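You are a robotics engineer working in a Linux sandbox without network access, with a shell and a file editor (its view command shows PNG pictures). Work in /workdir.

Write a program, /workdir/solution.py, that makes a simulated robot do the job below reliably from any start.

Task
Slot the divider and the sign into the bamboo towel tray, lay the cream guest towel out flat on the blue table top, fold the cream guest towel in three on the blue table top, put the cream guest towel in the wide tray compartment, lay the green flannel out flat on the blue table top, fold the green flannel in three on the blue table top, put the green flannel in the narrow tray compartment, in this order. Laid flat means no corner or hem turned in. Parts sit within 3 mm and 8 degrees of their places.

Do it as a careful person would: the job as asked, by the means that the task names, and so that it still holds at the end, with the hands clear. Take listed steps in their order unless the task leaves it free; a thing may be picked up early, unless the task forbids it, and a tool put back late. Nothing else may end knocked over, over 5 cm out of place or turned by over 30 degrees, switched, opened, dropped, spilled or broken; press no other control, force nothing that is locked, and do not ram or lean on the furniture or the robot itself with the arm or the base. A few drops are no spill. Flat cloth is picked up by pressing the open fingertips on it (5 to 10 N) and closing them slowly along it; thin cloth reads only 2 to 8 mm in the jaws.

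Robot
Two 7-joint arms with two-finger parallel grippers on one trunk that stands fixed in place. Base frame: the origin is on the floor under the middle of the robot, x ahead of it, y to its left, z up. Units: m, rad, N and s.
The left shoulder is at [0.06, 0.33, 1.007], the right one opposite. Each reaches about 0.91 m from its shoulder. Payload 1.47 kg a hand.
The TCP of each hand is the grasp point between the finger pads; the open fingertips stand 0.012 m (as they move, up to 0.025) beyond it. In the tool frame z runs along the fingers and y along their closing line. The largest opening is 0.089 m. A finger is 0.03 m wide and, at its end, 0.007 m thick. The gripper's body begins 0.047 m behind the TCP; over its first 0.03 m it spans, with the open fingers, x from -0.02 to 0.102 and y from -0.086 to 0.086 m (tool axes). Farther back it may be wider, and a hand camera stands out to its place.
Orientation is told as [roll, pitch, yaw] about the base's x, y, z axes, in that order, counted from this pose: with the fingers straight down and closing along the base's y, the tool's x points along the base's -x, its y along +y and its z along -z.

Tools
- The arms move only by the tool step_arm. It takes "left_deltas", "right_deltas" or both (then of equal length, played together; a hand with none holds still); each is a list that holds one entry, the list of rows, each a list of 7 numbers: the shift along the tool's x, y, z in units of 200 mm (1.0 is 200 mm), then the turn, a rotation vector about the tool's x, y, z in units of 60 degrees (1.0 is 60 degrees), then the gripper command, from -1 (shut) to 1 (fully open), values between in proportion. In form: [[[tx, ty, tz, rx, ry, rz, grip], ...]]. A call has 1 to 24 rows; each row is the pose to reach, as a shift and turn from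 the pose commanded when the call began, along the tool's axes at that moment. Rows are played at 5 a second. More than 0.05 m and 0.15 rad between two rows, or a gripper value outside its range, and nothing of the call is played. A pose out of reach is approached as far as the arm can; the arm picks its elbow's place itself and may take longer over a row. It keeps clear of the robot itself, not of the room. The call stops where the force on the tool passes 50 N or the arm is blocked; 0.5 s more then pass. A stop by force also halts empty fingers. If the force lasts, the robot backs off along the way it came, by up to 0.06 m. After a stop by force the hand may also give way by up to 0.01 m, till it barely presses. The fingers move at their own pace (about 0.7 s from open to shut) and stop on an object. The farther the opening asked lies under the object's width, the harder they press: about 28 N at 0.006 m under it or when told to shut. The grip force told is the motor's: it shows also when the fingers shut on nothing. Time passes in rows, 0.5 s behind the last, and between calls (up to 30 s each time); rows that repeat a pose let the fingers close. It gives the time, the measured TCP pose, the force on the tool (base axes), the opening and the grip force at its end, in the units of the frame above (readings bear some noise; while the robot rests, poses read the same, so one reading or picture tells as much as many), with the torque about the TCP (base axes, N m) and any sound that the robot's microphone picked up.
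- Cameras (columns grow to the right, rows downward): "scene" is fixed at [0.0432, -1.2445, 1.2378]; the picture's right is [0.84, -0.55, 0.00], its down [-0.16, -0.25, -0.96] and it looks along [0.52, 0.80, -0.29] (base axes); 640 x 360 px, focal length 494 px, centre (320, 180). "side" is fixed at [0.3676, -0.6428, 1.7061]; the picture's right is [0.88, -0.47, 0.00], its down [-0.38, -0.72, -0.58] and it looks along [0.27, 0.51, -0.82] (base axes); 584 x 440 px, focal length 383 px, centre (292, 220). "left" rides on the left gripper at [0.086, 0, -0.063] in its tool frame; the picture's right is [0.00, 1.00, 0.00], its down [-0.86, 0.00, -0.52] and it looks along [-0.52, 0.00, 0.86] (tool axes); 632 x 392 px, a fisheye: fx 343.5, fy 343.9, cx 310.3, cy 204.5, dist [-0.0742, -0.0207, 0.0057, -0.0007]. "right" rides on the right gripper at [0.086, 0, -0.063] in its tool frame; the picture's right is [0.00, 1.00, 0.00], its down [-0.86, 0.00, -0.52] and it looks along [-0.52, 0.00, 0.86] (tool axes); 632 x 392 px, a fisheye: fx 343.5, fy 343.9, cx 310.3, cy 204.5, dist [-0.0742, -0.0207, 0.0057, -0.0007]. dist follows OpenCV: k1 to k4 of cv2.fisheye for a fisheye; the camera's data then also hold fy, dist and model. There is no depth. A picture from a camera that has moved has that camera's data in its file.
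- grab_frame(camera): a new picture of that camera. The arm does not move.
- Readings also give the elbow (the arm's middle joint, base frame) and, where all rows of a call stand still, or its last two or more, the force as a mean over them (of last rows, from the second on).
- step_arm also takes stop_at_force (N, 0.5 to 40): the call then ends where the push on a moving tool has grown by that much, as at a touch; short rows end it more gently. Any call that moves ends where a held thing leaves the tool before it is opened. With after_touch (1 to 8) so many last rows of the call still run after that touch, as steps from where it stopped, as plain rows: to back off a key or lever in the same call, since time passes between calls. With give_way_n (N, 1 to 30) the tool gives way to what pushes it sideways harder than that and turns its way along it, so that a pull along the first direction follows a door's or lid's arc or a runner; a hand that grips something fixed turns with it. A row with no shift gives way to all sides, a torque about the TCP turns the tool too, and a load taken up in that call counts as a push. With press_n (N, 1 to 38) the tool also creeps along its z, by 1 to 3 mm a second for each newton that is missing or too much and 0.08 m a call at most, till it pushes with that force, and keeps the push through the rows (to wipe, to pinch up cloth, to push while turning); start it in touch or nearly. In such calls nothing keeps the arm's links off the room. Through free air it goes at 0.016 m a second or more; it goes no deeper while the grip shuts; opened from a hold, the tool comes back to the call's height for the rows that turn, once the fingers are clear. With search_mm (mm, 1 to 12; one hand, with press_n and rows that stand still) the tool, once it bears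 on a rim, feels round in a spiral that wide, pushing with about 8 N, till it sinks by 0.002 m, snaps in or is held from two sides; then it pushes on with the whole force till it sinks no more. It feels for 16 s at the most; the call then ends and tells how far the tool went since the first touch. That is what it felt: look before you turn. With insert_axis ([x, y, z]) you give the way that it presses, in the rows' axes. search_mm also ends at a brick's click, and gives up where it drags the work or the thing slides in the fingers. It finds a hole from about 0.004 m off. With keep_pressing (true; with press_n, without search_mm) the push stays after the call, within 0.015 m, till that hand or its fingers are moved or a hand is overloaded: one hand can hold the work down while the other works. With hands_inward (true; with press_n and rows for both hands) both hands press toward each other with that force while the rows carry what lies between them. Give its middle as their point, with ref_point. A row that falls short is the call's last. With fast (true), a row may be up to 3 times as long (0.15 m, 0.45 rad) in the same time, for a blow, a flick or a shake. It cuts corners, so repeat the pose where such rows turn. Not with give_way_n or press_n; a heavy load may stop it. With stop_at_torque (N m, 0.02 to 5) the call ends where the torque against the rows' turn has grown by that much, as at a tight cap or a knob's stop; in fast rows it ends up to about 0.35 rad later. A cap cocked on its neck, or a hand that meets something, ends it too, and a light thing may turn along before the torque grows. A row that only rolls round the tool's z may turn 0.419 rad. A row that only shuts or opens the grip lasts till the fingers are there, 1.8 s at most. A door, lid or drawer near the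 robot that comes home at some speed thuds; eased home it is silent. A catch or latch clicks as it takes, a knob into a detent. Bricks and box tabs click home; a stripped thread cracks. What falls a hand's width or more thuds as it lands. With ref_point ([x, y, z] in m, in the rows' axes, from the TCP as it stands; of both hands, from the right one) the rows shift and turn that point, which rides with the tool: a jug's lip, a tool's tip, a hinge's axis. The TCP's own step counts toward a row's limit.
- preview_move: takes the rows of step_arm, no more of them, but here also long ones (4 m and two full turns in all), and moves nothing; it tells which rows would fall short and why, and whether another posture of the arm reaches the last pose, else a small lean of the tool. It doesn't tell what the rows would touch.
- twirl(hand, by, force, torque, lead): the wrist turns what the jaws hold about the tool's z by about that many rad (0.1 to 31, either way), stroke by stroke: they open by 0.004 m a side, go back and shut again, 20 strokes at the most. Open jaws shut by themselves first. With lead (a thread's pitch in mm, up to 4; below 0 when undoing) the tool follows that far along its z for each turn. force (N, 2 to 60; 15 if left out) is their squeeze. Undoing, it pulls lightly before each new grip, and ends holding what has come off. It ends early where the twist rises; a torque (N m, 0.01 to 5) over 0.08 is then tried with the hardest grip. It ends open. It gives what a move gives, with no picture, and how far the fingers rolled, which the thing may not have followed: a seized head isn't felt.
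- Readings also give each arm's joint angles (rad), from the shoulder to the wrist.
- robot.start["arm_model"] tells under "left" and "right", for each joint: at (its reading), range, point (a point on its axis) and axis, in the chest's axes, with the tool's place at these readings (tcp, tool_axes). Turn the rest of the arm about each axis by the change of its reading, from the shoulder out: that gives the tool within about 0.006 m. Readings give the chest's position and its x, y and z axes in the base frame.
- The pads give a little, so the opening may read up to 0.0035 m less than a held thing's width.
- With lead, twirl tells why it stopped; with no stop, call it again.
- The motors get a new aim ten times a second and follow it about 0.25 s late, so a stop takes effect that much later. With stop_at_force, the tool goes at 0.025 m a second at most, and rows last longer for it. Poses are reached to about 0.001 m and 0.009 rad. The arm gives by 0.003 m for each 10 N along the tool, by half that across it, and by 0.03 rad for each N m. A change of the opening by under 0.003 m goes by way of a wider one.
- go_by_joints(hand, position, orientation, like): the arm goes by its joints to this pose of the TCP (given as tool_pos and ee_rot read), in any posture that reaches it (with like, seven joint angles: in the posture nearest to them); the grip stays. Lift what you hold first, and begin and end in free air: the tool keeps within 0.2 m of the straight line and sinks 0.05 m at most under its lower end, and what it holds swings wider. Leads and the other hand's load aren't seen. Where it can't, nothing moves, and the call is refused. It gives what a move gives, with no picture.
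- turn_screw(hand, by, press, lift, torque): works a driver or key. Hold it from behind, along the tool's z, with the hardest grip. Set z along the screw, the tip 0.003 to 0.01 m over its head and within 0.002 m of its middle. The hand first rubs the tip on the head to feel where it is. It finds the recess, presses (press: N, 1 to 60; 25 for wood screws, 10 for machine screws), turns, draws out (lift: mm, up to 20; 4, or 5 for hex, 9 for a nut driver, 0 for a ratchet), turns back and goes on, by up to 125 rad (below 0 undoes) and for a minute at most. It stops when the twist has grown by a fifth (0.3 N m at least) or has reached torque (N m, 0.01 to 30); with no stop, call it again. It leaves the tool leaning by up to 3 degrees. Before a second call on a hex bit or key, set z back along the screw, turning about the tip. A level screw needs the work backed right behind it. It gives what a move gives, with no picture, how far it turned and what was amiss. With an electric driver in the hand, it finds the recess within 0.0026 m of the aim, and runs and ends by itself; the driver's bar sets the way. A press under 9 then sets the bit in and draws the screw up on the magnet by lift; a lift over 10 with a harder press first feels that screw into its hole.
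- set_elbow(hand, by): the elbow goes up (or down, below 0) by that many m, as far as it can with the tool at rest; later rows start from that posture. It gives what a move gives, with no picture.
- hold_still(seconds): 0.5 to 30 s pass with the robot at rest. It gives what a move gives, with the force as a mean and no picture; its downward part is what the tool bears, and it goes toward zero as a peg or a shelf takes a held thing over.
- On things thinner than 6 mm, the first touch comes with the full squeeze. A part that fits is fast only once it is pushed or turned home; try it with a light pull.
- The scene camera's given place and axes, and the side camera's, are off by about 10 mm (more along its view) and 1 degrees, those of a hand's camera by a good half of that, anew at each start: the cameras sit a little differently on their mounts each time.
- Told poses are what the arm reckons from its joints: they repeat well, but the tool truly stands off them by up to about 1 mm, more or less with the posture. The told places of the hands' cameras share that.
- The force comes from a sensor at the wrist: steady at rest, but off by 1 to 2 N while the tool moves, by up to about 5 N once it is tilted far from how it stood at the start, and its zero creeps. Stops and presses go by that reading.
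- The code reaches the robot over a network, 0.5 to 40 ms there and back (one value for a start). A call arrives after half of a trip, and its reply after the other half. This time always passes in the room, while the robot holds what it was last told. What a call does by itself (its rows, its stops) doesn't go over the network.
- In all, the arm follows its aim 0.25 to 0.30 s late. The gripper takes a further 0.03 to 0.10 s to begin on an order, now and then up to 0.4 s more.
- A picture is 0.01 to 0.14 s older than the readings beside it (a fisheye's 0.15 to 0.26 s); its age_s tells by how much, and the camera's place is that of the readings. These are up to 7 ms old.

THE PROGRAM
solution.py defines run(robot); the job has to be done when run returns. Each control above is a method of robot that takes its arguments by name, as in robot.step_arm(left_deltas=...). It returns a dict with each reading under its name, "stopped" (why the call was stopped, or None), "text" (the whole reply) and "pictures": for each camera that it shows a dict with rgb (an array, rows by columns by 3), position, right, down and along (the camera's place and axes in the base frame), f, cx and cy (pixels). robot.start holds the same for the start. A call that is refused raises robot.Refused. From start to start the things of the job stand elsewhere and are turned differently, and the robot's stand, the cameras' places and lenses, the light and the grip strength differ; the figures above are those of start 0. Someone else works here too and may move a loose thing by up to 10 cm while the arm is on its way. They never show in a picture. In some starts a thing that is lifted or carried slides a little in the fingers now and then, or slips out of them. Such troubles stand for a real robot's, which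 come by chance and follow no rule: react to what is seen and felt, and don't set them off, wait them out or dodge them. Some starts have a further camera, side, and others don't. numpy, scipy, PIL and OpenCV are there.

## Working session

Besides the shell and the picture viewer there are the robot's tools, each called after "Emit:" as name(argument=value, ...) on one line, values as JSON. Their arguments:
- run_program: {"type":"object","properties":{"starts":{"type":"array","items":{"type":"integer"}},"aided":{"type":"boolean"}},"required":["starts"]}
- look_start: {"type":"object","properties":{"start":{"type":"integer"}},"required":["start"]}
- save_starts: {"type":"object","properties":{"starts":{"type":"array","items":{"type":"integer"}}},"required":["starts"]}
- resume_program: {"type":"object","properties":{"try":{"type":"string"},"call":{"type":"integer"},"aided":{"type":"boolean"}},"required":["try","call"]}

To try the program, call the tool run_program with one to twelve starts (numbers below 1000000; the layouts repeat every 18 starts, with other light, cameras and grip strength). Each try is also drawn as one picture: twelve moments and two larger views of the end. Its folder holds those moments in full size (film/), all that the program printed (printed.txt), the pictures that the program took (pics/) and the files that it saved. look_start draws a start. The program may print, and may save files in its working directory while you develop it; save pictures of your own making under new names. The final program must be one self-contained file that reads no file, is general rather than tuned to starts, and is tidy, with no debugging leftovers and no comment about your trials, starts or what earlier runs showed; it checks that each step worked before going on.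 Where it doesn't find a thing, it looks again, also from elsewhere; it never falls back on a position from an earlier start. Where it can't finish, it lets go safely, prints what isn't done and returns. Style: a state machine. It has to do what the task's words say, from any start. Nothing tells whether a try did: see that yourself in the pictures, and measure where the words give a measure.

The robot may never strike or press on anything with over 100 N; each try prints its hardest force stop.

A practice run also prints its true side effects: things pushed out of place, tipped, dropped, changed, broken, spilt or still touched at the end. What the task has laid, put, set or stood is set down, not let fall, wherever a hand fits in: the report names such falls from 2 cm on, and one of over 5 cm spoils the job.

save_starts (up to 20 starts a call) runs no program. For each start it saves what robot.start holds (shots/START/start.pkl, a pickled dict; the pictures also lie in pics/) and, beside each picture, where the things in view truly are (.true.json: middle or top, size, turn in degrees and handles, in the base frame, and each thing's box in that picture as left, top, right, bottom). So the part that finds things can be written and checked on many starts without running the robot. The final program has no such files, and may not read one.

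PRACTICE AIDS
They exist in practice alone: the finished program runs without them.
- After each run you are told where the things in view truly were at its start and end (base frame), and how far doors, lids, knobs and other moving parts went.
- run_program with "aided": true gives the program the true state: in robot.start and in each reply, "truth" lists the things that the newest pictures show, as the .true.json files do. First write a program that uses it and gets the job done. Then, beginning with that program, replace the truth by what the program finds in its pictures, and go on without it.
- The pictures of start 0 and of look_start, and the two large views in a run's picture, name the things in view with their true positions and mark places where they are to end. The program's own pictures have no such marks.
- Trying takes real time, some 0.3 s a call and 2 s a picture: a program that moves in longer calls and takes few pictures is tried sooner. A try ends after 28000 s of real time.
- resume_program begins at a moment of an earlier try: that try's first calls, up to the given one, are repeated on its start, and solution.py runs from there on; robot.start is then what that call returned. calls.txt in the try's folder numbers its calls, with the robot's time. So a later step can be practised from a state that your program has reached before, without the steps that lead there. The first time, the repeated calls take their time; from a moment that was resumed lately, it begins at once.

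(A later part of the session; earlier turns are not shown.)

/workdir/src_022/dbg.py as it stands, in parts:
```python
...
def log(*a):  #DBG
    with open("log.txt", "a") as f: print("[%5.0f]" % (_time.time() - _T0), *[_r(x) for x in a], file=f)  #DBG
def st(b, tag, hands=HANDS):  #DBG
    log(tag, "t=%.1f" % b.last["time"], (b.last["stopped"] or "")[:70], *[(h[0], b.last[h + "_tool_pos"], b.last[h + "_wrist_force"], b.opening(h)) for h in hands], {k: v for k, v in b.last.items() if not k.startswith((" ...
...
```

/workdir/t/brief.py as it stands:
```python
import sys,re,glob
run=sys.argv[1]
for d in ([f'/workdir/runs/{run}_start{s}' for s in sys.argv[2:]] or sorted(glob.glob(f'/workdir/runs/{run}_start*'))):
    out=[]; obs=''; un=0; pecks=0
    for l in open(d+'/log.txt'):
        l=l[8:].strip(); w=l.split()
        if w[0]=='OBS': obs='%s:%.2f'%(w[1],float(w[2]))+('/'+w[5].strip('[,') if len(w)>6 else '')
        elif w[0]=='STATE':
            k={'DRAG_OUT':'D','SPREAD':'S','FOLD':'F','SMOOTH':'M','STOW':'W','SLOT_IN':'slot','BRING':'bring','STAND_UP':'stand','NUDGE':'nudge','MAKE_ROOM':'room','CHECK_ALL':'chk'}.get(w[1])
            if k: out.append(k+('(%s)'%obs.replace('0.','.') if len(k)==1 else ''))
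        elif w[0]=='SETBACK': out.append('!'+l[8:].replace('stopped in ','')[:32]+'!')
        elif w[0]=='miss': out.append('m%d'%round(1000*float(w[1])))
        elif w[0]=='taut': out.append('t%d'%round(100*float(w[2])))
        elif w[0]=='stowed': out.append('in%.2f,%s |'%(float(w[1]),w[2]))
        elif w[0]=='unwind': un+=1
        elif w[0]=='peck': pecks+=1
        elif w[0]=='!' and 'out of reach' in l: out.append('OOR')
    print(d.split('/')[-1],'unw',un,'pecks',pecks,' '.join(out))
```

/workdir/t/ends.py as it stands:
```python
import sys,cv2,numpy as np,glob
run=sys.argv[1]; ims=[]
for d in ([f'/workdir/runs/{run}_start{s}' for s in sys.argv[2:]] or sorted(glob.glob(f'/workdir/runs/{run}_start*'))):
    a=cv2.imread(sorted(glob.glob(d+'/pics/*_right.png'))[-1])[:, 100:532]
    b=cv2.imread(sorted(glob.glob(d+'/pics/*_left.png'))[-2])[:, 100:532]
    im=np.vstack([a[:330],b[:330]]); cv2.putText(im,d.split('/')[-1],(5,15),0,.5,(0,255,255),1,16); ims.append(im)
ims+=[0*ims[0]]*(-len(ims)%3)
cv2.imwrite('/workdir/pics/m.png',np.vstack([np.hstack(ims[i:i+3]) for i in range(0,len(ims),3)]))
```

Emit:
run_program(starts=[200,201,202,203,204,205,206,207,208,209,210,211])

```text
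start 200: the program ran to its end; ended at 502 s after 324 calls; force stops 0; side effects: none; picture: runs/022_start200/film.png
truly, at the start (base frame, m): dark divider middle [0.622, -0.264, 0.762], turned -95.0 degrees; towel sign middle [0.704, -0.109, 0.78], turned -114.0 degrees; cream guest towel middle [0.738, 0.156, 0.765], its own corners [[0.75, 0.234, 0.744], [0.672, 0.166, 0.743], [0.679, 0.034, 0.743], [0.744, 0.229, 0.791]], 22% lying open; blue table top top [0.72, -0.3, 0.74], turned -90.0 degrees; wide tray compartment top [0.615, -0.608, 0.746], turned -90.0 degrees; green flannel middle [0.527, 0.107, 0.761], its own corners [[0.569, 0.084, 0.743], [0.513, 0.008, 0.748], [0.443, 0.038, 0.747], [0.613, 0.141, 0.748]], 30% lying open; narrow tray compartment top [0.615, -0.769, 0.746], turned -90.0 degrees; bamboo towel tray middle [0.629, -0.675, 0.76], turned -90.0 degrees
truly, at the end (base frame, m): dark divider middle [0.611, -0.699, 0.768], turned -90.0 degrees; towel sign middle [0.792, -0.618, 0.786], turned -90.0 degrees; cream guest towel middle [0.614, -0.608, 0.757], its own corners [[0.481, -0.651, 0.752], [0.741, -0.667, 0.759], [0.756, -0.542, 0.775], [0.482, -0.544, 0.769]], 32% lying open; blue table top top [0.72, -0.3, 0.74], turned -90.0 degrees; wide tray compartment top [0.611, -0.605, 0.746], turned -90.0 degrees; green flannel middle [0.619, -0.761, 0.758], its own corners [[0.752, -0.795, 0.758], [0.741, -0.718, 0.77], [0.492, -0.724, 0.759], [0.501, -0.786, 0.755]], 34% lying open; narrow tray compartment top [0.611, -0.766, 0.746], turned -90.0 degrees; bamboo towel tray middle [0.625, -0.673, 0.76], turned -90.0 degrees; towel tray leaflet middle [0.959, -0.3, 0.873], turned -90.0 degrees

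start 201: the program ran to its end; ended at 534 s after 362 calls; force stops 0; side effects: none; picture: runs/022_start201/film.png
truly, at the start (base frame, m): dark divider middle [0.661, 0.114, 0.762], turned -123.0 degrees; towel sign middle [0.711, 0.328, 0.78], turned -129.0 degrees; cream guest towel middle [0.676, 0.612, 0.765], its own corners [[0.664, 0.687, 0.743], [0.606, 0.601, 0.743], [0.663, 0.467, 0.743], [0.655, 0.691, 0.793]], 23% lying open; blue table top top [0.67, 0.15, 0.74], turned -90.0 degrees; wide tray compartment top [0.565, -0.158, 0.746], turned -90.0 degrees; green flannel middle [0.455, 0.505, 0.762], its own corners [[0.492, 0.482, 0.744], [0.429, 0.413, 0.745], [0.365, 0.444, 0.746], [0.548, 0.532, 0.755]], 30% lying open; narrow tray compartment top [0.565, -0.319, 0.746], turned -90.0 degrees; bamboo towel tray middle [0.579, -0.225, 0.76], turned -90.0 degrees
truly, at the end (base frame, m): dark divider middle [0.561, -0.25, 0.768], turned 90.0 degrees; towel sign middle [0.742, -0.17, 0.786], turned -90.0 degrees; cream guest towel middle [0.561, -0.157, 0.755], its own corners [[0.704, -0.23, 0.77], [0.426, -0.216, 0.763], [0.428, -0.094, 0.755], [0.7, -0.104, 0.754]], 34% lying open; blue table top top [0.67, 0.15, 0.74], turned -90.0 degrees; wide tray compartment top [0.562, -0.157, 0.746], turned -90.0 degrees; green flannel middle [0.567, -0.317, 0.758], its own corners [[0.438, -0.357, 0.76], [0.441, -0.296, 0.755], [0.698, -0.289, 0.759], [0.692, -0.355, 0.758]], 35% lying open; narrow tray compartment top [0.561, -0.318, 0.746], turned -90.0 degrees; bamboo towel tray middle [0.575, -0.224, 0.76], turned -90.0 degrees; towel tray leaflet middle [0.914, 0.095, 0.873], turned -90.0 degrees
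SLOT_IN: stopped in row 14 (right hand): the held thing left the tool; the commanded pose is now the measured one

start 202: the program ran to its end; ended at 531 s after 347 calls; force stops 0; side effects: none; picture: runs/022_start202/film.png
truly, at the start (base frame, m): dark divider middle [0.664, 0.041, 0.762], turned -34.0 degrees; towel sign middle [0.774, 0.266, 0.78], turned -98.0 degrees; cream guest towel middle [0.758, 0.444, 0.764], its own corners [[0.755, 0.529, 0.743], [0.694, 0.444, 0.743], [0.72, 0.304, 0.743], [0.751, 0.519, 0.801]], 23% lying open; blue table top top [0.72, 0.0, 0.74], turned -90.0 degrees; wide tray compartment top [0.615, -0.308, 0.746], turned -90.0 degrees; green flannel middle [0.528, 0.38, 0.762], its own corners [[0.571, 0.373, 0.744], [0.543, 0.286, 0.744], [0.474, 0.288, 0.747], [0.6, 0.449, 0.751]], 28% lying open; narrow tray compartment top [0.615, -0.469, 0.746], turned -90.0 degrees
truly, at the end (base frame, m): dark divider middle [0.612, -0.401, 0.768], turned -90.0 degrees; towel sign middle [0.793, -0.32, 0.786], turned -91.0 degrees; cream guest towel middle [0.616, -0.304, 0.758], its own corners [[0.754, -0.371, 0.768], [0.479, -0.364, 0.767], [0.477, -0.249, 0.753], [0.746, -0.259, 0.758]], 33% lying open; blue table top top [0.72, 0.0, 0.74], turned -90.0 degrees; wide tray compartment top [0.612, -0.308, 0.746], turned -90.0 degrees; green flannel middle [0.62, -0.465, 0.758], its own corners [[0.493, -0.523, 0.759], [0.493, -0.446, 0.755], [0.75, -0.436, 0.764], [0.751, -0.495, 0.749]], 35% lying open; narrow tray compartment top [0.612, -0.469, 0.746], turned -90.0 degrees; bamboo towel tray middle [0.626, -0.375, 0.76], turned -90.0 degrees

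start 203: the program ran to its end; ended at 556 s after 355 calls; force stops 0; side effects: none; picture: runs/022_start203/film.png
truly, at the start (base frame, m): dark divider middle [0.642, -0.082, 0.762], turned 113.0 degrees; towel sign middle [0.76, 0.096, 0.78], turned -70.0 degrees; cream guest towel middle [0.715, 0.302, 0.763], its own corners [[0.718, 0.383, 0.743], [0.647, 0.305, 0.743], [0.66, 0.165, 0.743], [0.717, 0.385, 0.78]], 23% lying open; blue table top top [0.72, -0.1, 0.74], turned -90.0 degrees; wide tray compartment top [0.615, -0.408, 0.746], turned -90.0 degrees; green flannel middle [0.517, 0.293, 0.761], its own corners [[0.564, 0.287, 0.744], [0.537, 0.199, 0.743], [0.465, 0.202, 0.747], [0.583, 0.358, 0.751]], 30% lying open; narrow tray compartment top [0.615, -0.569, 0.746], turned -90.0 degrees; bamboo towel tray middle [0.629, -0.475, 0.76], turned -90.0 degrees
truly, at the end (base frame, m): dark divider middle [0.608, -0.5, 0.768], turned 90.0 degrees; towel sign middle [0.789, -0.419, 0.786], turned -89.0 degrees; cream guest towel middle [0.607, -0.403, 0.756], its own corners [[0.748, -0.477, 0.758], [0.469, -0.463, 0.769], [0.472, -0.345, 0.77], [0.742, -0.361, 0.766]], 32% lying open; blue table top top [0.72, -0.1, 0.74], turned -90.0 degrees; wide tray compartment top [0.608, -0.406, 0.746], turned -90.0 degrees; green flannel middle [0.609, -0.56, 0.756], its own corners [[0.748, -0.594, 0.772], [0.743, -0.533, 0.757], [0.48, -0.521, 0.758], [0.48, -0.592, 0.77]], 34% lying open; narrow tray compartment top [0.608, -0.567, 0.746], turned -90.0 degrees; bamboo towel tray middle [0.622, -0.474, 0.76], turned -90.0 degrees; towel tray leaflet middle [0.958, -0.096, 0.873], turned -90.0 degrees

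start 204: the program ran to its end; ended at 741 s after 459 calls; force stops 0; side effects: none; picture: runs/022_start204/film.png
truly, at the start (base frame, m): dark divider middle [0.493, -0.42, 0.762], turned -51.0 degrees; towel sign middle [0.571, -0.18, 0.78], turned -72.0 degrees; cream guest towel middle [0.571, 0.1, 0.763], its own corners [[0.569, 0.171, 0.743], [0.505, 0.091, 0.743], [0.546, -0.045, 0.743], [0.555, 0.177, 0.788]], 23% lying open; blue table top top [0.57, -0.35, 0.74], turned -90.0 degrees; wide tray compartment top [0.465, -0.658, 0.746], turned -90.0 degrees; green flannel middle [0.384, -0.011, 0.761], its own corners [[0.426, -0.021, 0.744], [0.391, -0.108, 0.744], [0.322, -0.093, 0.747], [0.463, 0.048, 0.752]], 29% lying open; narrow tray compartment top [0.465, -0.819, 0.746], turned -90.0 degrees; bamboo towel tray middle [0.479, -0.725, 0.76], turned -90.0 degrees; towel tray leaflet middle [0.789, -0.423, 0.873], turned -88.0 degrees
truly, at the end (base frame, m): dark divider middle [0.459, -0.751, 0.768], turned -90.0 degrees; towel sign middle [0.641, -0.671, 0.786], turned -91.0 degrees; cream guest towel middle [0.456, -0.662, 0.757], its own corners [[0.327, -0.596, 0.765], [0.602, -0.604, 0.765], [0.588, -0.728, 0.755], [0.32, -0.705, 0.765]], 33% lying open; blue table top top [0.57, -0.35, 0.74], turned -90.0 degrees; wide tray compartment top [0.46, -0.658, 0.746], turned -90.0 degrees; green flannel middle [0.472, -0.823, 0.757], its own corners [[0.346, -0.861, 0.756], [0.606, -0.852, 0.754], [0.598, -0.782, 0.78], [0.335, -0.8, 0.763]], 35% lying open; narrow tray compartment top [0.459, -0.819, 0.746], turned -90.0 degrees; bamboo towel tray middle [0.474, -0.726, 0.76], turned -90.0 degrees; towel tray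 leaflet middle [0.789, -0.423, 0.873], turned -88.0 degrees
FOLD: stopped in row 4 (left hand): the held thing left the tool; the commanded pose is now the measured one

start 205: the program ran to its end; ended at 526 s after 339 calls; force stops 0; side effects: none; picture: runs/022_start205/film.png
truly, at the start (base frame, m): dark divider middle [0.531, -0.156, 0.762], turned 56.0 degrees; towel sign middle [0.55, 0.047, 0.78], turned -78.0 degrees; cream guest towel middle [0.591, 0.301, 0.764], its own corners [[0.583, 0.375, 0.743], [0.522, 0.29, 0.743], [0.571, 0.156, 0.743], [0.57, 0.379, 0.794]], 23% lying open; blue table top top [0.57, -0.15, 0.74], turned -90.0 degrees; wide tray compartment top [0.465, -0.458, 0.746], turned -90.0 degrees; green flannel middle [0.364, 0.265, 0.761], its own corners [[0.408, 0.265, 0.744], [0.39, 0.174, 0.743], [0.323, 0.17, 0.747], [0.426, 0.34, 0.751]], 29% lying open; narrow tray compartment top [0.465, -0.619, 0.746], turned -90.0 degrees; bamboo towel tray middle [0.479, -0.525, 0.76], turned -90.0 degrees
truly, at the end (base frame, m): dark divider middle [0.46, -0.551, 0.768], turned 90.0 degrees; towel sign middle [0.641, -0.47, 0.786], turned -90.0 degrees; cream guest towel middle [0.462, -0.451, 0.757], its own corners [[0.328, -0.522, 0.763], [0.6, -0.506, 0.777], [0.596, -0.387, 0.761], [0.327, -0.402, 0.76]], 33% lying open; blue table top top [0.57, -0.15, 0.74], turned -90.0 degrees; wide tray compartment top [0.46, -0.458, 0.746], turned -90.0 degrees; green flannel middle [0.461, -0.618, 0.755], its own corners [[0.331, -0.657, 0.757], [0.332, -0.585, 0.77], [0.598, -0.576, 0.768], [0.593, -0.648, 0.757]], 36% lying open; narrow tray compartment top [0.46, -0.619, 0.746], turned -90.0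 degrees; bamboo towel tray middle [0.474, -0.525, 0.76], turned -90.0 degrees; towel tray leaflet middle [0.81, -0.131, 0.873], turned -89.0 degrees

start 206: the program ran to its end; ended at 644 s after 405 calls; force stops 0; side effects: none; picture: runs/022_start206/film.png
truly, at the start (base frame, m): dark divider middle [0.734, -0.227, 0.762], turned 144.0 degrees; towel sign middle [0.8, 0.011, 0.78], turned -72.0 degrees; cream guest towel middle [0.755, 0.244, 0.763], its own corners [[0.761, 0.328, 0.743], [0.688, 0.252, 0.743], [0.706, 0.107, 0.743], [0.764, 0.324, 0.788]], 23% lying open; blue table top top [0.72, -0.2, 0.74], turned -90.0 degrees; wide tray compartment top [0.615, -0.508, 0.746], turned -90.0 degrees; green flannel middle [0.526, 0.2, 0.762], its own corners [[0.565, 0.203, 0.743], [0.561, 0.104, 0.75], [0.495, 0.1, 0.748], [0.568, 0.295, 0.751]], 32% lying open; narrow tray compartment top [0.615, -0.669, 0.746], turned -90.0 degrees; bamboo towel tray middle [0.629, -0.575, 0.76], turned -90.0 degrees
truly, at the end (base frame, m): dark divider middle [0.61, -0.6, 0.768], turned 90.0 degrees; towel sign middle [0.791, -0.519, 0.786], turned -90.0 degrees; cream guest towel middle [0.614, -0.501, 0.756], its own corners [[0.752, -0.448, 0.759], [0.476, -0.445, 0.763], [0.479, -0.57, 0.762], [0.75, -0.566, 0.774]], 33% lying open; blue table top top [0.72, -0.2, 0.74], turned -90.0 degrees; wide tray compartment top [0.61, -0.507, 0.746], turned -90.0 degrees; green flannel middle [0.616, -0.667, 0.758], its own corners [[0.741, -0.711, 0.756], [0.505, -0.7, 0.758], [0.497, -0.626, 0.773], [0.753, -0.639, 0.762]], 33% lying open; narrow tray compartment top [0.61, -0.668, 0.746], turned -90.0 degrees; bamboo towel tray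 middle [0.624, -0.575, 0.76], turned -90.0 degrees; towel tray leaflet middle [0.956, -0.303, 0.873], turned -88.0 degrees
SPREAD: stopped in row 3 (right hand): the held thing left the tool; the commanded pose is now the measured one
SPREAD: a pinch missed the cream guest towel

start 207: the program ran to its end; ended at 507 s after 325 calls; force stops 0; side effects: none; picture: runs/022_start207/film.png
truly, at the start (base frame, m): dark divider middle [0.6, -0.108, 0.762], turned -104.0 degrees; towel sign middle [0.647, 0.072, 0.78], turned -100.0 degrees; cream guest towel middle [0.77, 0.352, 0.763], its own corners [[0.769, 0.432, 0.743], [0.7, 0.353, 0.743], [0.719, 0.216, 0.743], [0.77, 0.436, 0.786]], 23% lying open; blue table top top [0.72, -0.1, 0.74], turned -90.0 degrees; wide tray compartment top [0.615, -0.408, 0.746], turned -90.0 degrees; green flannel middle [0.53, 0.282, 0.763], its own corners [[0.569, 0.263, 0.747], [0.509, 0.189, 0.745], [0.453, 0.213, 0.746], [0.622, 0.321, 0.754]], 29% lying open; narrow tray compartment top [0.615, -0.569, 0.746], turned -90.0 degrees
truly, at the end (base frame, m): dark divider middle [0.611, -0.501, 0.768], turned -90.0 degrees; towel sign middle [0.791, -0.42, 0.786], turned -90.0 degrees; cream guest towel middle [0.61, -0.411, 0.757], its own corners [[0.746, -0.489, 0.772], [0.477, -0.464, 0.774], [0.476, -0.351, 0.754], [0.749, -0.362, 0.756]], 33% lying open; blue table top top [0.72, -0.1, 0.74], turned -90.0 degrees; wide tray compartment top [0.61, -0.407, 0.746], turned -90.0 degrees; green flannel middle [0.618, -0.57, 0.756], its own corners [[0.491, -0.601, 0.766], [0.495, -0.532, 0.755], [0.755, -0.545, 0.757], [0.753, -0.606, 0.764]], 35% lying open; narrow tray compartment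 top [0.61, -0.568, 0.746], turned -90.0 degrees; bamboo towel tray middle [0.624, -0.475, 0.76], turned -90.0 degrees; towel tray leaflet middle [0.959, -0.1, 0.873], turned -90.0 degrees
FOLD: stopped in row 3 (left hand): the held thing left the tool; the commanded pose is now the measured one

start 208: the program ran to its end; ended at 557 s after 368 calls; force stops 0; side effects: none; picture: runs/022_start208/film.png
truly, at the start (base frame, m): dark divider middle [0.767, 0.015, 0.762], turned 172.0 degrees; towel sign middle [0.66, 0.179, 0.78], turned -103.0 degrees; cream guest towel middle [0.745, 0.445, 0.764], its own corners [[0.743, 0.52, 0.743], [0.678, 0.439, 0.743], [0.71, 0.304, 0.743], [0.736, 0.524, 0.795]], 22% lying open; blue table top top [0.72, 0.0, 0.74], turned -90.0 degrees; wide tray compartment top [0.615, -0.308, 0.746], turned -90.0 degrees; green flannel middle [0.53, 0.342, 0.763], its own corners [[0.571, 0.337, 0.746], [0.542, 0.247, 0.746], [0.487, 0.25, 0.746], [0.605, 0.404, 0.754]], 28% lying open; narrow tray compartment top [0.615, -0.469, 0.746], turned -90.0 degrees; bamboo towel tray middle [0.629, -0.375, 0.76], turned -90.0 degrees
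truly, at the end (base frame, m): dark divider middle [0.611, -0.401, 0.768], turned -90.0 degrees; towel sign middle [0.792, -0.321, 0.786], turned -90.0 degrees; cream guest towel middle [0.611, -0.304, 0.756], its own corners [[0.481, -0.372, 0.768], [0.759, -0.366, 0.761], [0.745, -0.247, 0.756], [0.475, -0.25, 0.765]], 34% lying open; blue table top top [0.72, 0.0, 0.74], turned -90.0 degrees; wide tray compartment top [0.611, -0.308, 0.746], turned -90.0 degrees; green flannel middle [0.616, -0.464, 0.755], its own corners [[0.754, -0.422, 0.765], [0.487, -0.427, 0.766], [0.486, -0.503, 0.756], [0.751, -0.493, 0.757]], 35% lying open; narrow tray compartment top [0.611, -0.469, 0.746], turned -90.0 degrees; bamboo towel tray middle [0.625, -0.375, 0.76], turned -90.0 degrees
DRAG_OUT: a pinch missed the green flannel

start 209: the program ran to its end; ended at 497 s after 322 calls; force stops 0; side effects: none; picture: runs/022_start209/film.png
truly, at the start (base frame, m): dark divider middle [0.552, -0.02, 0.762], turned 20.0 degrees; towel sign middle [0.574, 0.202, 0.78], turned -59.0 degrees; cream guest towel middle [0.615, 0.402, 0.763], its own corners [[0.618, 0.483, 0.743], [0.547, 0.405, 0.743], [0.56, 0.265, 0.743], [0.617, 0.485, 0.78]], 23% lying open; blue table top top [0.62, 0.0, 0.74], turned -90.0 degrees; wide tray compartment top [0.515, -0.308, 0.746], turned -90.0 degrees; green flannel middle [0.407, 0.434, 0.763], its own corners [[0.451, 0.443, 0.746], [0.446, 0.347, 0.746], [0.384, 0.33, 0.746], [0.453, 0.518, 0.752]], 30% lying open; narrow tray compartment top [0.515, -0.469, 0.746], turned -90.0 degrees; bamboo towel tray middle [0.529, -0.375, 0.76], turned -90.0 degrees; towel tray leaflet middle [0.829, 0.05, 0.873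], turned -98.0 degrees
truly, at the end (base frame, m): dark divider middle [0.51, -0.401, 0.768], turned -90.0 degrees; towel sign middle [0.691, -0.319, 0.786], turned -90.0 degrees; cream guest towel middle [0.502, -0.301, 0.758], its own corners [[0.377, -0.365, 0.764], [0.65, -0.367, 0.765], [0.63, -0.238, 0.755], [0.37, -0.277, 0.754]], 34% lying open; blue table top top [0.62, 0.0, 0.74], turned -90.0 degrees; wide tray compartment top [0.51, -0.307, 0.746], turned -90.0 degrees; green flannel middle [0.51, -0.474, 0.756], its own corners [[0.642, -0.512, 0.76], [0.65, -0.457, 0.77], [0.387, -0.434, 0.769], [0.378, -0.503, 0.756]], 36% lying open; narrow tray compartment top [0.51, -0.468, 0.746], turned -90.0 degrees; bamboo towel tray middle [0.524, -0.375, 0.76], turned -90.0 degrees; towel tray leaflet middle [0.829, 0.05, 0.873], turned -98.0 degrees

start 210: the program ran to its end; ended at 589 s after 370 calls; force stops 0; side effects: none; picture: runs/022_start210/film.png
truly, at the start (base frame, m): dark divider middle [0.613, -0.244, 0.762], turned -145.0 degrees; towel sign middle [0.69, 0.005, 0.78], turned -105.0 degrees; cream guest towel middle [0.665, 0.202, 0.763], its own corners [[0.668, 0.283, 0.743], [0.597, 0.205, 0.743], [0.61, 0.065, 0.743], [0.667, 0.285, 0.78]], 23% lying open; blue table top top [0.67, -0.2, 0.74], turned -90.0 degrees; wide tray compartment top [0.565, -0.508, 0.746], turned -90.0 degrees; green flannel middle [0.487, 0.152, 0.763], its own corners [[0.524, 0.133, 0.745], [0.467, 0.056, 0.748], [0.415, 0.081, 0.747], [0.577, 0.188, 0.757]], 28% lying open; narrow tray compartment top [0.565, -0.669, 0.746], turned -90.0 degrees
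truly, at the end (base frame, m): dark divider middle [0.562, -0.601, 0.768], turned 90.0 degrees; towel sign middle [0.743, -0.522, 0.786], turned -90.0 degrees; cream guest towel middle [0.56, -0.509, 0.757], its own corners [[0.698, -0.581, 0.763], [0.422, -0.567, 0.765], [0.426, -0.445, 0.759], [0.697, -0.467, 0.757]], 33% lying open; blue table top top [0.67, -0.2, 0.74], turned -90.0 degrees; wide tray compartment top [0.562, -0.508, 0.746], turned -90.0 degrees; green flannel middle [0.566, -0.664, 0.758], its own corners [[0.694, -0.698, 0.762], [0.682, -0.623, 0.762], [0.435, -0.621, 0.767], [0.433, -0.676, 0.753]], 34% lying open; narrow tray compartment top [0.561, -0.669, 0.746], turned -90.0 degrees; bamboo towel tray middle [0.576, -0.575, 0.76], turned -90.0 degrees; towel tray leaflet middle [0.901, -0.291, 0.873], turned -93.0 degrees

start 211: the program ran to its end; ended at 522 s after 344 calls; force stops 0; side effects: none; picture: runs/022_start211/film.png
truly, at the start (base frame, m): dark divider middle [0.659, -0.044, 0.762], turned -152.0 degrees; towel sign middle [0.699, 0.207, 0.78], turned -65.0 degrees; cream guest towel middle [0.734, 0.464, 0.762], its own corners [[0.739, 0.556, 0.75], [0.667, 0.474, 0.743], [0.679, 0.326, 0.743], [0.739, 0.546, 0.79]], 24% lying open; blue table top top [0.72, 0.0, 0.74], turned -90.0 degrees; wide tray compartment top [0.615, -0.308, 0.746], turned -90.0 degrees; green flannel middle [0.511, 0.313, 0.762], its own corners [[0.547, 0.307, 0.743], [0.51, 0.22, 0.746], [0.457, 0.223, 0.747], [0.586, 0.388, 0.745]], 26% lying open; narrow tray compartment top [0.615, -0.469, 0.746], turned -90.0 degrees; bamboo towel tray middle [0.629, -0.375, 0.76], turned -90.0 degrees
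truly, at the end (base frame, m): dark divider middle [0.61, -0.402, 0.768], turned 90.0 degrees; towel sign middle [0.792, -0.321, 0.786], turned -90.0 degrees; cream guest towel middle [0.607, -0.309, 0.755], its own corners [[0.75, -0.387, 0.766], [0.473, -0.366, 0.771], [0.472, -0.241, 0.757], [0.748, -0.267, 0.756]], 34% lying open; blue table top top [0.72, 0.0, 0.74], turned -90.0 degrees; wide tray compartment top [0.611, -0.309, 0.746], turned -90.0 degrees; green flannel middle [0.617, -0.47, 0.759], its own corners [[0.749, -0.496, 0.763], [0.743, -0.431, 0.772], [0.491, -0.433, 0.757], [0.491, -0.498, 0.758]], 33% lying open; narrow tray compartment top [0.61, -0.47, 0.746], turned -90.0 degrees; bamboo towel tray middle [0.624, -0.376, 0.76], turned -90.0 degrees
```

```bash
cd /workdir; python3 t/brief.py 022; python3 t/ends.py 022; cat t/folds.py
```

```text
022_start200 unw 8 pecks 1 slot slot room room D(3:.22) S(4:.31) t45 S(5:.42) t36 S(6:.84) t39 F(7:1.00) F(8:.69) W(9:.33) m1 in1.09,0.0 | D(11:.31) S(12:.46) t20 S(13:.79) t24 F(14:1.00) F(15:.71) W(16:.36) m-40 m1 in1.05,0.0 | chk in1.07,0.0 | in1.03,0.0 |
022_start201 unw 8 pecks 3 slot bring slot !row 14 (right hand): the held th! slot room room D(3:.22) S(4:.41) t36 S(5:.87) t40 F(6:1.01) F(7:.68) F(8:.69) W(9:.35) m-5 in1.07,0.0 | D(11:.26) S(12:.37) t22 S(13:.71) t23 F(14:1.01) F(15:.70) W(16:.36) m18 m5 in1.07,0.0 | chk in1.07,0.0 | in1.06,0.0 |
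022_start202 unw 9 pecks 5 slot bring slot room room D(3:.22) S(4:.40) t38 S(5:.90) t38 M(6:.92) F(7:1.00) F(8:.68) W(9:.34) m-19 m2 in1.07,0.0 | D(11:.32) S(12:.58) t31 S(13:.69) t22 F(14:.99) F(15:.70) W(16:.35) m17 m7 in1.09,0.0 | chk in1.06,0.0 | in1.07,0.0 |
022_start203 unw 8 pecks 5 slot bring slot room room D(3:.23) S(4:.42) t33 S(5:.42) t26 S(6:.91) t41 F(7:.98) F(8:.65) W(9:.31) m-13 m-1 in1.02,0.0 | D(11:.29) S(12:.60) t26 S(13:.79) t24 F(14:1.01) F(15:.67) W(16:.34) m-23 m7 in1.06,0.0 | chk in1.02,0.0 | in1.04,0.0 |
022_start204 unw 12 pecks 1 slot slot room room D(3:.23) S(4:.36) t26 S(5:.41) t45 S(6:.42) t22 D(7:.56) S(8:.31) t39 S(9:.74) t26 S(10:.84) t25 S(11:.86) t40 F(12:.99) !row 4 (left hand): the held thin! M(13:.99) F(14:1.00) F(15:.68) W(16:.34) m-15 m-5 in1.05,0.0 | D(18:.30) S(19:.44) t21 S(20:.48) t23 S(21:.75) t24 F(22:.99) F(23:.66) W(24:.35) m12 m-6 in1.02,0.0 | chk in1.05,0.0 | in1.02,0.0 |
022_start205 unw 10 pecks 2 slot slot room room D(3:.22) S(4:.47) t21 S(5:.69) t24 S(6:.89) t40 F(7:1.00) F(8:.68) W(9:.33) m16 m11 in1.06,0.0 | D(11:.23) S(12:.49) t19 S(13:.50) t23 S(14:.58) t24 F(15:1.00) F(16:.68) W(17:.34) m9 in1.05,0.0 | chk in1.04,0.0 | in1.01,0.0 |
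022_start206 unw 11 pecks 2 slot slot room room D(3:.22) S(4:.33) t35 S(5:.47) !row 3 (right hand): the held thi! S(6:.49) !a pinch missed the cream guest t! D(7:.49) S(8:.32) t33 S(9:.48) t34 S(10:.77) t27 S(11:.90) t40 F(12:1.00) F(13:.68) W(14:.32) m8 in1.05,0.0 | D(16:.28) S(17:.50) t18 S(18:.91) t25 F(19:1.01) F(20:.69) W(21:.34) m-13 m-4 in0.99,0.0 | chk in1.05,0.0 | in0.99,0.0 |
022_start207 unw 10 pecks 2 slot slot room room D(3:.23) S(4:.41) t36 S(5:.88) t38 F(6:.98) !row 3 (left hand): the held thin! M(7:.98) F(8:1.00) F(9:.68) W(10:.34) m-11 in1.07,0.0 | D(12:.30) S(13:.54) t25 S(14:.71) t24 F(15:1.01) F(16:.67) W(17:.33) m-4 in1.03,0.0 | chk in1.05,0.0 | in1.03,0.0 |
022_start208 unw 8 pecks 2 bring slot bring slot room room D(3:.21) S(4:.42) t39 S(5:.89) t39 S(6:.91) t40 F(7:.99) F(8:.67) W(9:.31) m10 in1.06,0.0 | D(11:.27) !a pinch missed the green flannel! D(12:.29) S(13:.52) t25 S(14:.76) t23 F(15:.99) F(16:.65) W(17:.33) m9 in1.05,0.0 | chk in1.05,0.0 | in1.02,0.0 |
022_start209 unw 10 pecks 1 slot slot room room D(3:.23) S(4:.44) t36 S(5:.89) t39 F(6:1.00) F(7:.68) W(8:.35) m21 m5 in1.09,0.0 | D(10:.26) S(11:.49) t19 M(12:.93) M(13:.96) S(14:.96) t24 F(15:1.01) F(16:.67) W(17:.35) m-10 in1.07,0.0 | chk in1.08,0.0 | in1.09,0.0 |
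022_start210 unw 9 pecks 5 slot slot room room D(3:.22) S(4:.44) t26 S(5:.62) t40 S(6:.62) t26 S(7:.94) t39 F(8:.98) F(9:.67) W(10:.33) m-8 in1.05,0.0 | D(12:.27) S(13:.35) t15 S(14:.48) t20 S(15:.70) t23 F(16:1.00) F(17:.71) W(18:.36) m-23 m-12 m-1 in1.04,0.0 | chk in1.05,0.0 | in1.01,0.0 |
022_start211 unw 11 pecks 2 slot bring slot room room D(3:.22) S(4:.40) t39 M(5:.93) F(6:1.00) F(7:.68) W(8:.32) m-11 in1.11,0.0 | D(10:.25) S(11:.53) t25 M(12:.95) M(13:.95) S(14:.95) t24 F(15:1.00) F(16:.66) W(17:.32) m-28 m0 in1.07,0.0 | chk in1.09,0.0 | in1.07,0.0 |
import sys,re,glob,numpy as np
np.set_printoptions(suppress=True,linewidth=200,precision=0)
num=lambda l:[float(x) for x in re.findall(r'-?\d+\.?\d*(?:e-?\d+)?',l)]
R={'towel':[],'flannel':[]}
for run in sys.argv[1:]:
  for d in sorted(glob.glob(f'/workdir/runs/{run}_start*')):
    O=[]
    for l in open(d+'/log.txt'):
        l=l[8:]
        if l.startswith('OBS'): n=num(l); O.append(dict(i=int(n[0]),cover=n[1],c=np.reshape(n[6:18],(4,3)) if len(n)>=18 else None,act=None,pin=None))
        elif l.startswith('rect'): O[-1]['w']=num(l)[2:4]
        elif l.startswith('pinch') and O: O[-1]['pin']=[float(x) for x in re.findall(r'\], (0\.\d+)\]',l)]
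        elif l.startswith('STATE FOLD'): O[-1]['act']='towel' if 'towel' in l else 'flannel'
    for i,a in enumerate(O[:-2]):
        if a['act'] and a['cover']>.9 and O[i+1]['cover']<.8 and O[i+1]['act'] and a['c'] is not None:
            b=O[i+1]; c=next(o for o in O[i+2:] if o['cover']<.6 or not o['act'])
            mv=abs(b['c'][:,1]-a['c'][:,1]); f=mv>.05; o=np.argsort(a['c'][:,0]); f1=[k for k in o if f[k]]; f2=[k for k in o if not f[k]]
            if len(f1)!=2: print('odd',d,a['i']); continue
            row=np.r_[b['w'],abs(b['c'][f1,1]-b['c'][f2,1]),mv[f2],c['w'],abs(c['c'][f1,1]-c['c'][f2,1]),a['pin'],O[O.index(c)-1]['pin']]*1000
            R[a['act']].append(row)
            if len(sys.argv)<=3: print(d[-11:],a['act'][0],a['i'],row)
print('w1 near,far | hem1-edge | edge moved | w2 | hem1-hem2 | pinch1 far,near | pinch2')
for k,v in R.items(): print(k,len(v),'\n',np.median(v,0),'\n',np.min(v,0),'\n',np.max(v,0))
```

View /workdir/pics/m.png

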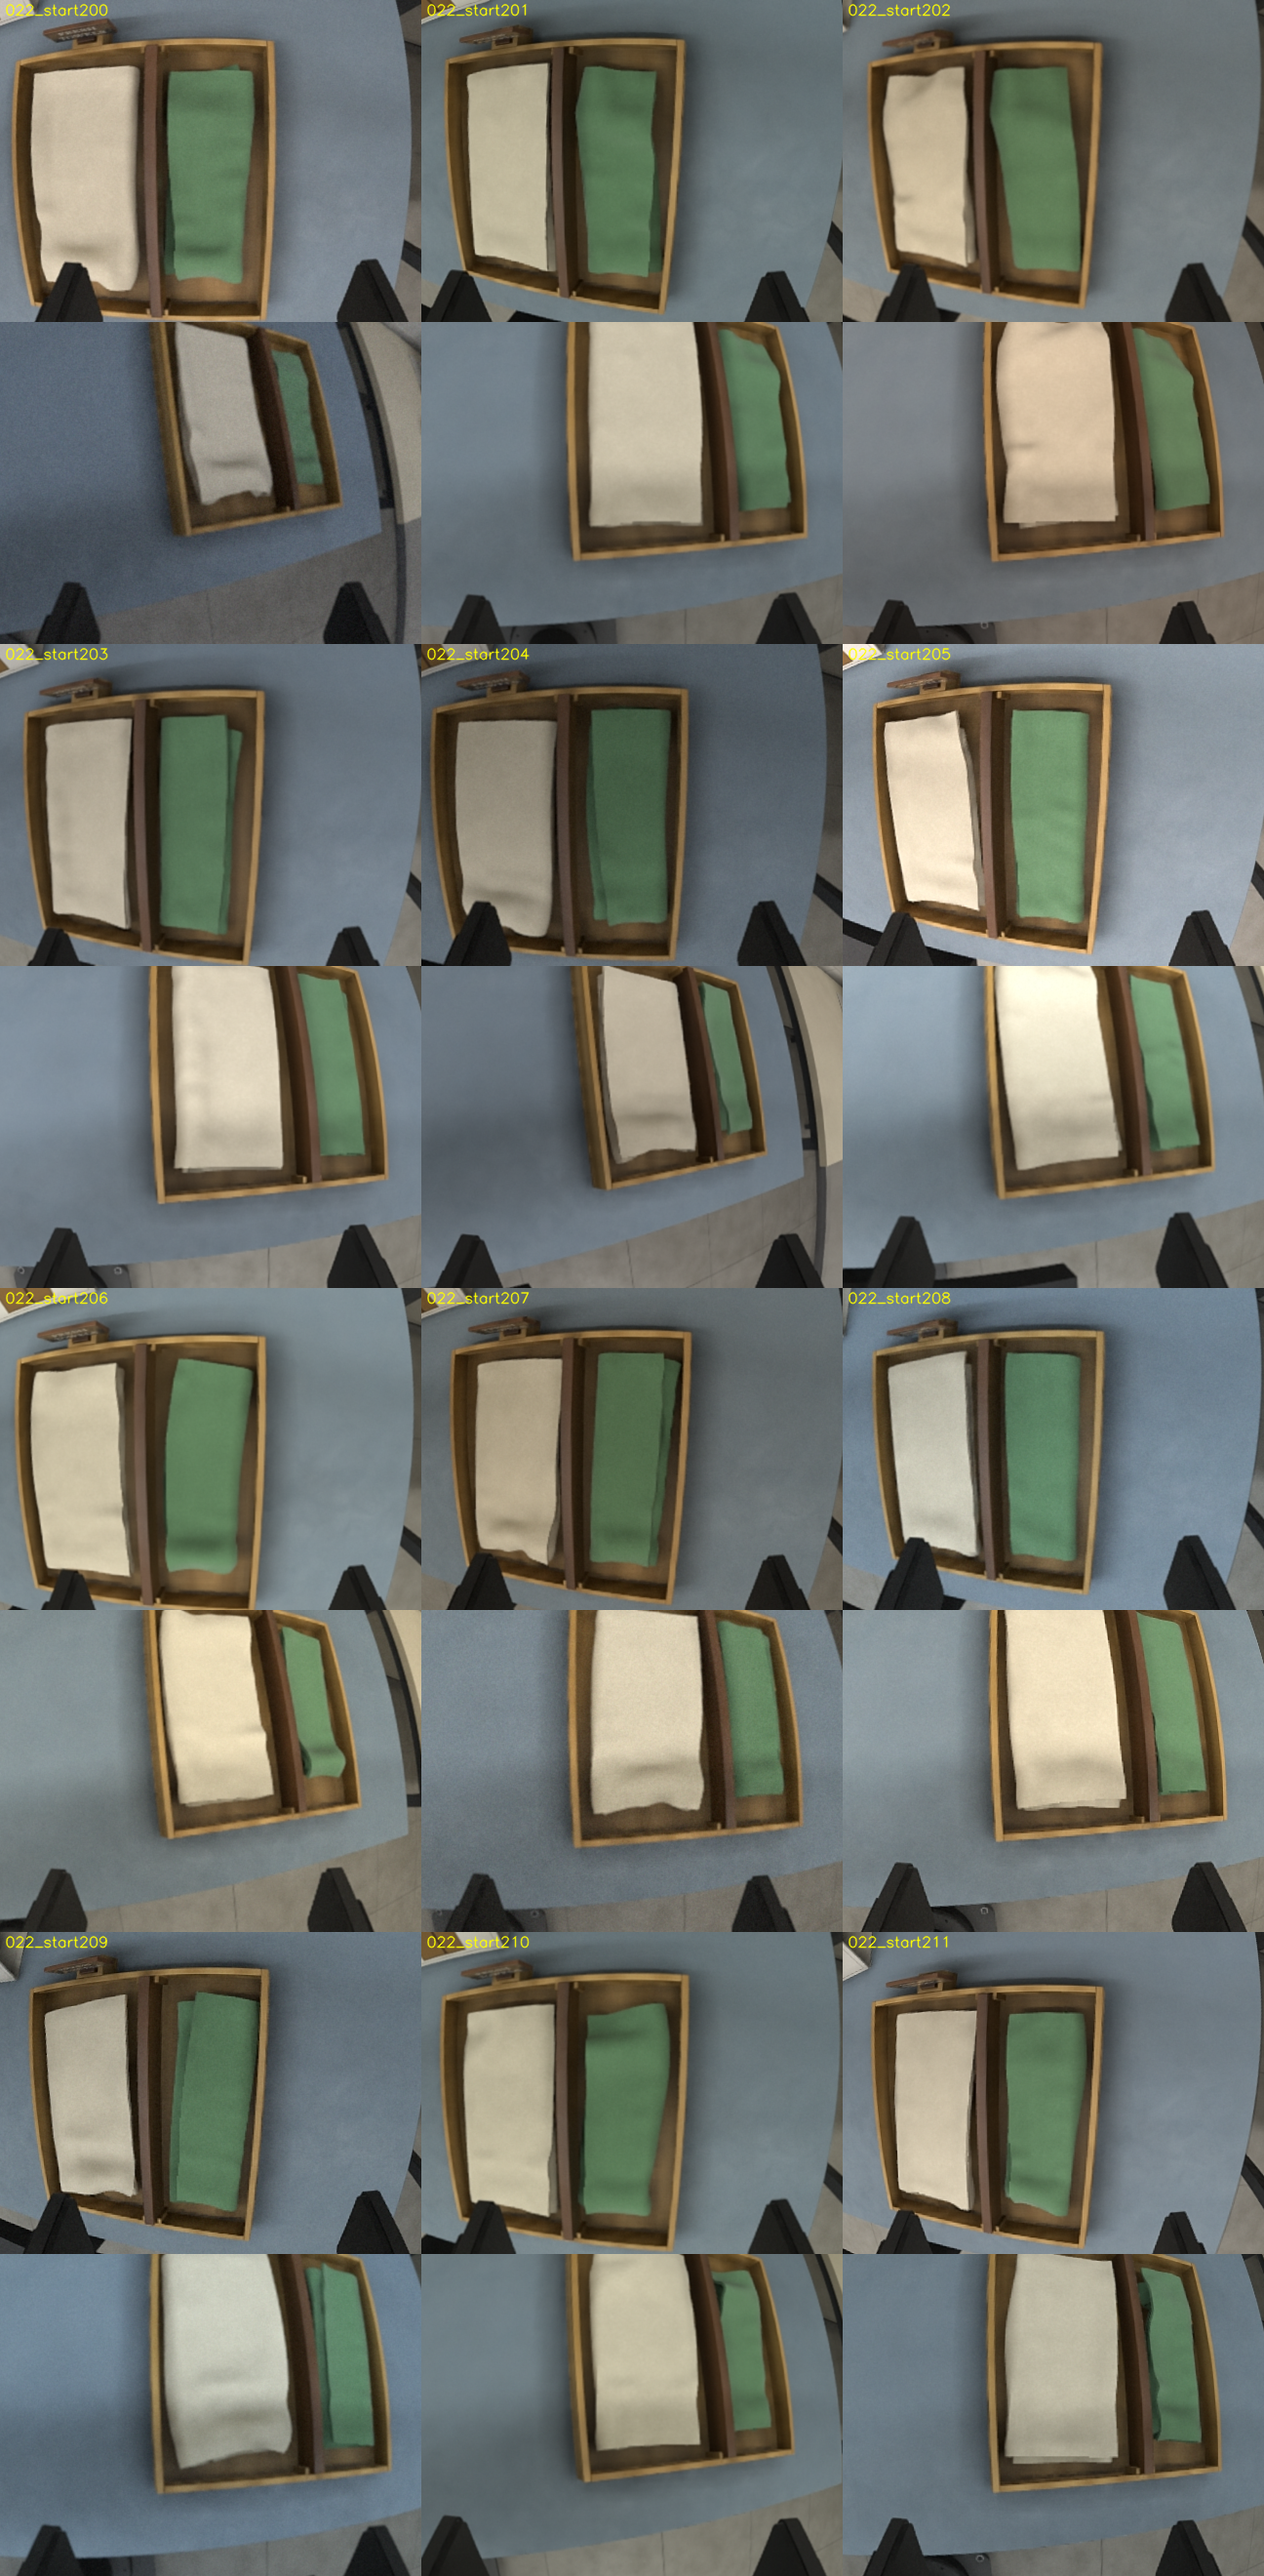

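```bash
cd /workdir && python3 - <<'E'
import glob,re,cv2,numpy as np
H=[];L=[];S=[];P=[]
ims=[]
for d in sorted(glob.glob('runs/022_start*')):
    obs=None; prev=None
    for l in open(d+'/log.txt'):
        l=l[8:]
        if l.startswith('STATE'): st=l.split()
        if l.startswith('hover'): H.append((st[2],float(l.split()[3])))
        if l.startswith('line'): L.append((st[2],float(re.search(r'\] (\d\.\d+) seen',l).group(1))))
        if l.startswith('seat'): S.append((st[1],st[2],int(l.split()[1]),float(l.split()[2])))
        if l.startswith('part'): P.append((st[2],re.search(r'\] (\d+) (\d\.\d+) (\d\.\d+)',l).groups()))
        if l.startswith('OBS'): obs=l.split()[1:3]
        if l.startswith('STATE FOLD') and float(obs[1])>.9:
            im=cv2.imread(d+'/o%02d.jpg'%int(obs[0])); cv2.putText(im,d[-3:]+':'+obs[0],(4,18),0,.6,(0,255,255),1,16); ims.append(cv2.resize(im,(360,288)))
for n in ('divider','sign'):
    print(n,'hover',sorted(round(a,2) for p,a in H if p==n)); print(n,'line',sorted(round(a,2) for p,a in L if p==n))
    print(n,'seat',sorted((round(a,2),k) for s,p,k,a in S if p==n)); print(n,'part',sorted(round(float(g[1]),2) for p,g in P if p==n))
print('chk',[(round(a,2),k) for s,p,k,a in S if s=='CHECK_ALL'])
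while len(ims)%5: ims.append(0*ims[0])
cv2.imwrite('pics/m.png',np.vstack([np.hstack(ims[i:i+5]) for i in range(0,len(ims),5)]))
E
grep -v drift runs/022_start201/log.txt | grep -n -A14 "SETBACK" | cut -c1-260 | head -50
```

```text
divider hover [0.72, 0.99, 1.0, 1.0, 1.0, 1.0, 1.0, 1.0, 1.0, 1.0, 1.0, 1.0, 1.0]
divider line [0.97, 1.0, 1.0, 1.0, 1.0, 1.0, 1.0, 1.0, 1.0, 1.0, 1.0, 1.0]
divider seat [(0.78, 2061), (0.79, 1985), (0.87, 2023), (0.91, 2214), (0.93, 2040), (0.93, 2063), (0.94, 1951), (0.96, 2050), (0.96, 2051), (0.96, 2052), (0.97, 2006), (0.97, 2084)]
divider part [0.62, 0.64, 0.73, 0.76, 0.76, 0.76, 0.77, 0.81, 0.82, 0.83, 0.85, 0.9, 0.92]
sign hover [0.73, 0.76, 0.78, 0.82, 0.82, 0.83, 0.84, 0.85, 0.86, 0.86, 0.86, 0.86, 0.86, 0.87, 0.87, 0.88, 0.88, 0.89]
sign line [0.88, 0.88, 0.88, 0.88, 0.89, 0.89, 0.89, 0.89, 0.9, 0.9, 0.9, 0.9]
sign seat [(0.12, 114), (0.59, 519), (0.66, 551), (0.68, 520), (0.71, 601), (0.73, 563), (0.74, 536), (0.78, 453), (0.81, 574), (0.82, 451), (0.86, 552), (0.87, 436), (0.9, 461)]
sign part [0.76, 0.78, 0.78, 0.79, 0.83, 0.87, 0.88, 0.89, 0.89, 0.89, 0.9, 0.9, 0.91, 0.91, 0.91, 0.92, 0.94, 0.96]
chk [(0.66, 1203), (0.64, 204), (0.74, 1398), (0.72, 270), (0.84, 1511), (0.89, 219), (0.72, 1666), (0.45, 216), (0.74, 1195), (0.71, 238), (0.83, 1711), (0.49, 255), (0.8, 1751), (0.79, 234), (0.69, 1349), (0.81, 267), (0.68, 1645), (0.88, 234), (0.84, 1949), (0.74, 269), (0.72, 1197), (0.85, 150), (0.81, 1617), (0.71, 235)]
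40:[  213] SETBACK stopped in row 14 (right hand): the held thing left the tool; the commanded pose is now the measured one
41-[  213] STATE RECOVER sign t=119.7
42-[  216] posture [-1.841, 1.148, 2.22, 2.15, -0.845, 1.813, 0.538] [-0.515, 0.761, 0.995, 1.662, -1.098, 0.803, 0.923]
43-[  216] unwind [[-1.841, 1.148, 2.22, 2.15, -0.845, 1.813, 0.538], [-0.515, 0.761, 0.995, 1.662, -1.098, 0.803, 0.923]]
44-[  220] STATE INSPECT_PART sign t=125.2
45-[  228] posture [-1.059, 0.862, 1.724, 1.066, -0.771, 1.688, 0.248] [-0.426, 0.653, 1.251, 0.981, -0.513, 1.504, 0.553]
46-[  237] posture [-0.169, 0.983, 1.223, 0.956, -0.852, 1.342, 0.705] [-0.719, 0.794, 1.185, 1.281, -0.569, 1.23, 0.346]
47-[  237] truth None
48-[  237] tray [0.5607, -0.2243] -0.0053 2714 0.815
49-[  237] seat 114 0.1153
50-[  239] part sign [0.6825, -0.1125] 717 0.7648 0.7507 [0.6789, -0.1186, 0.786] [0.0, 0.0, 1.0] -3.1343
51-[  239] STATE SLOT_IN sign t=133.3
52-[  244] hover right 418 0.8171 [-0.001, -0.0032, -0.0008] -0.0157 -3.1343 [0.45, 0.0033]
53-[  252] closed t=142.8  ['r', [0.679, -0.1181, 0.8122], [-0.3, -0.4, 1.4], 0.08] 
54-[  257] tray [0.5607, -0.2264] -0.0035 323 1.0
```

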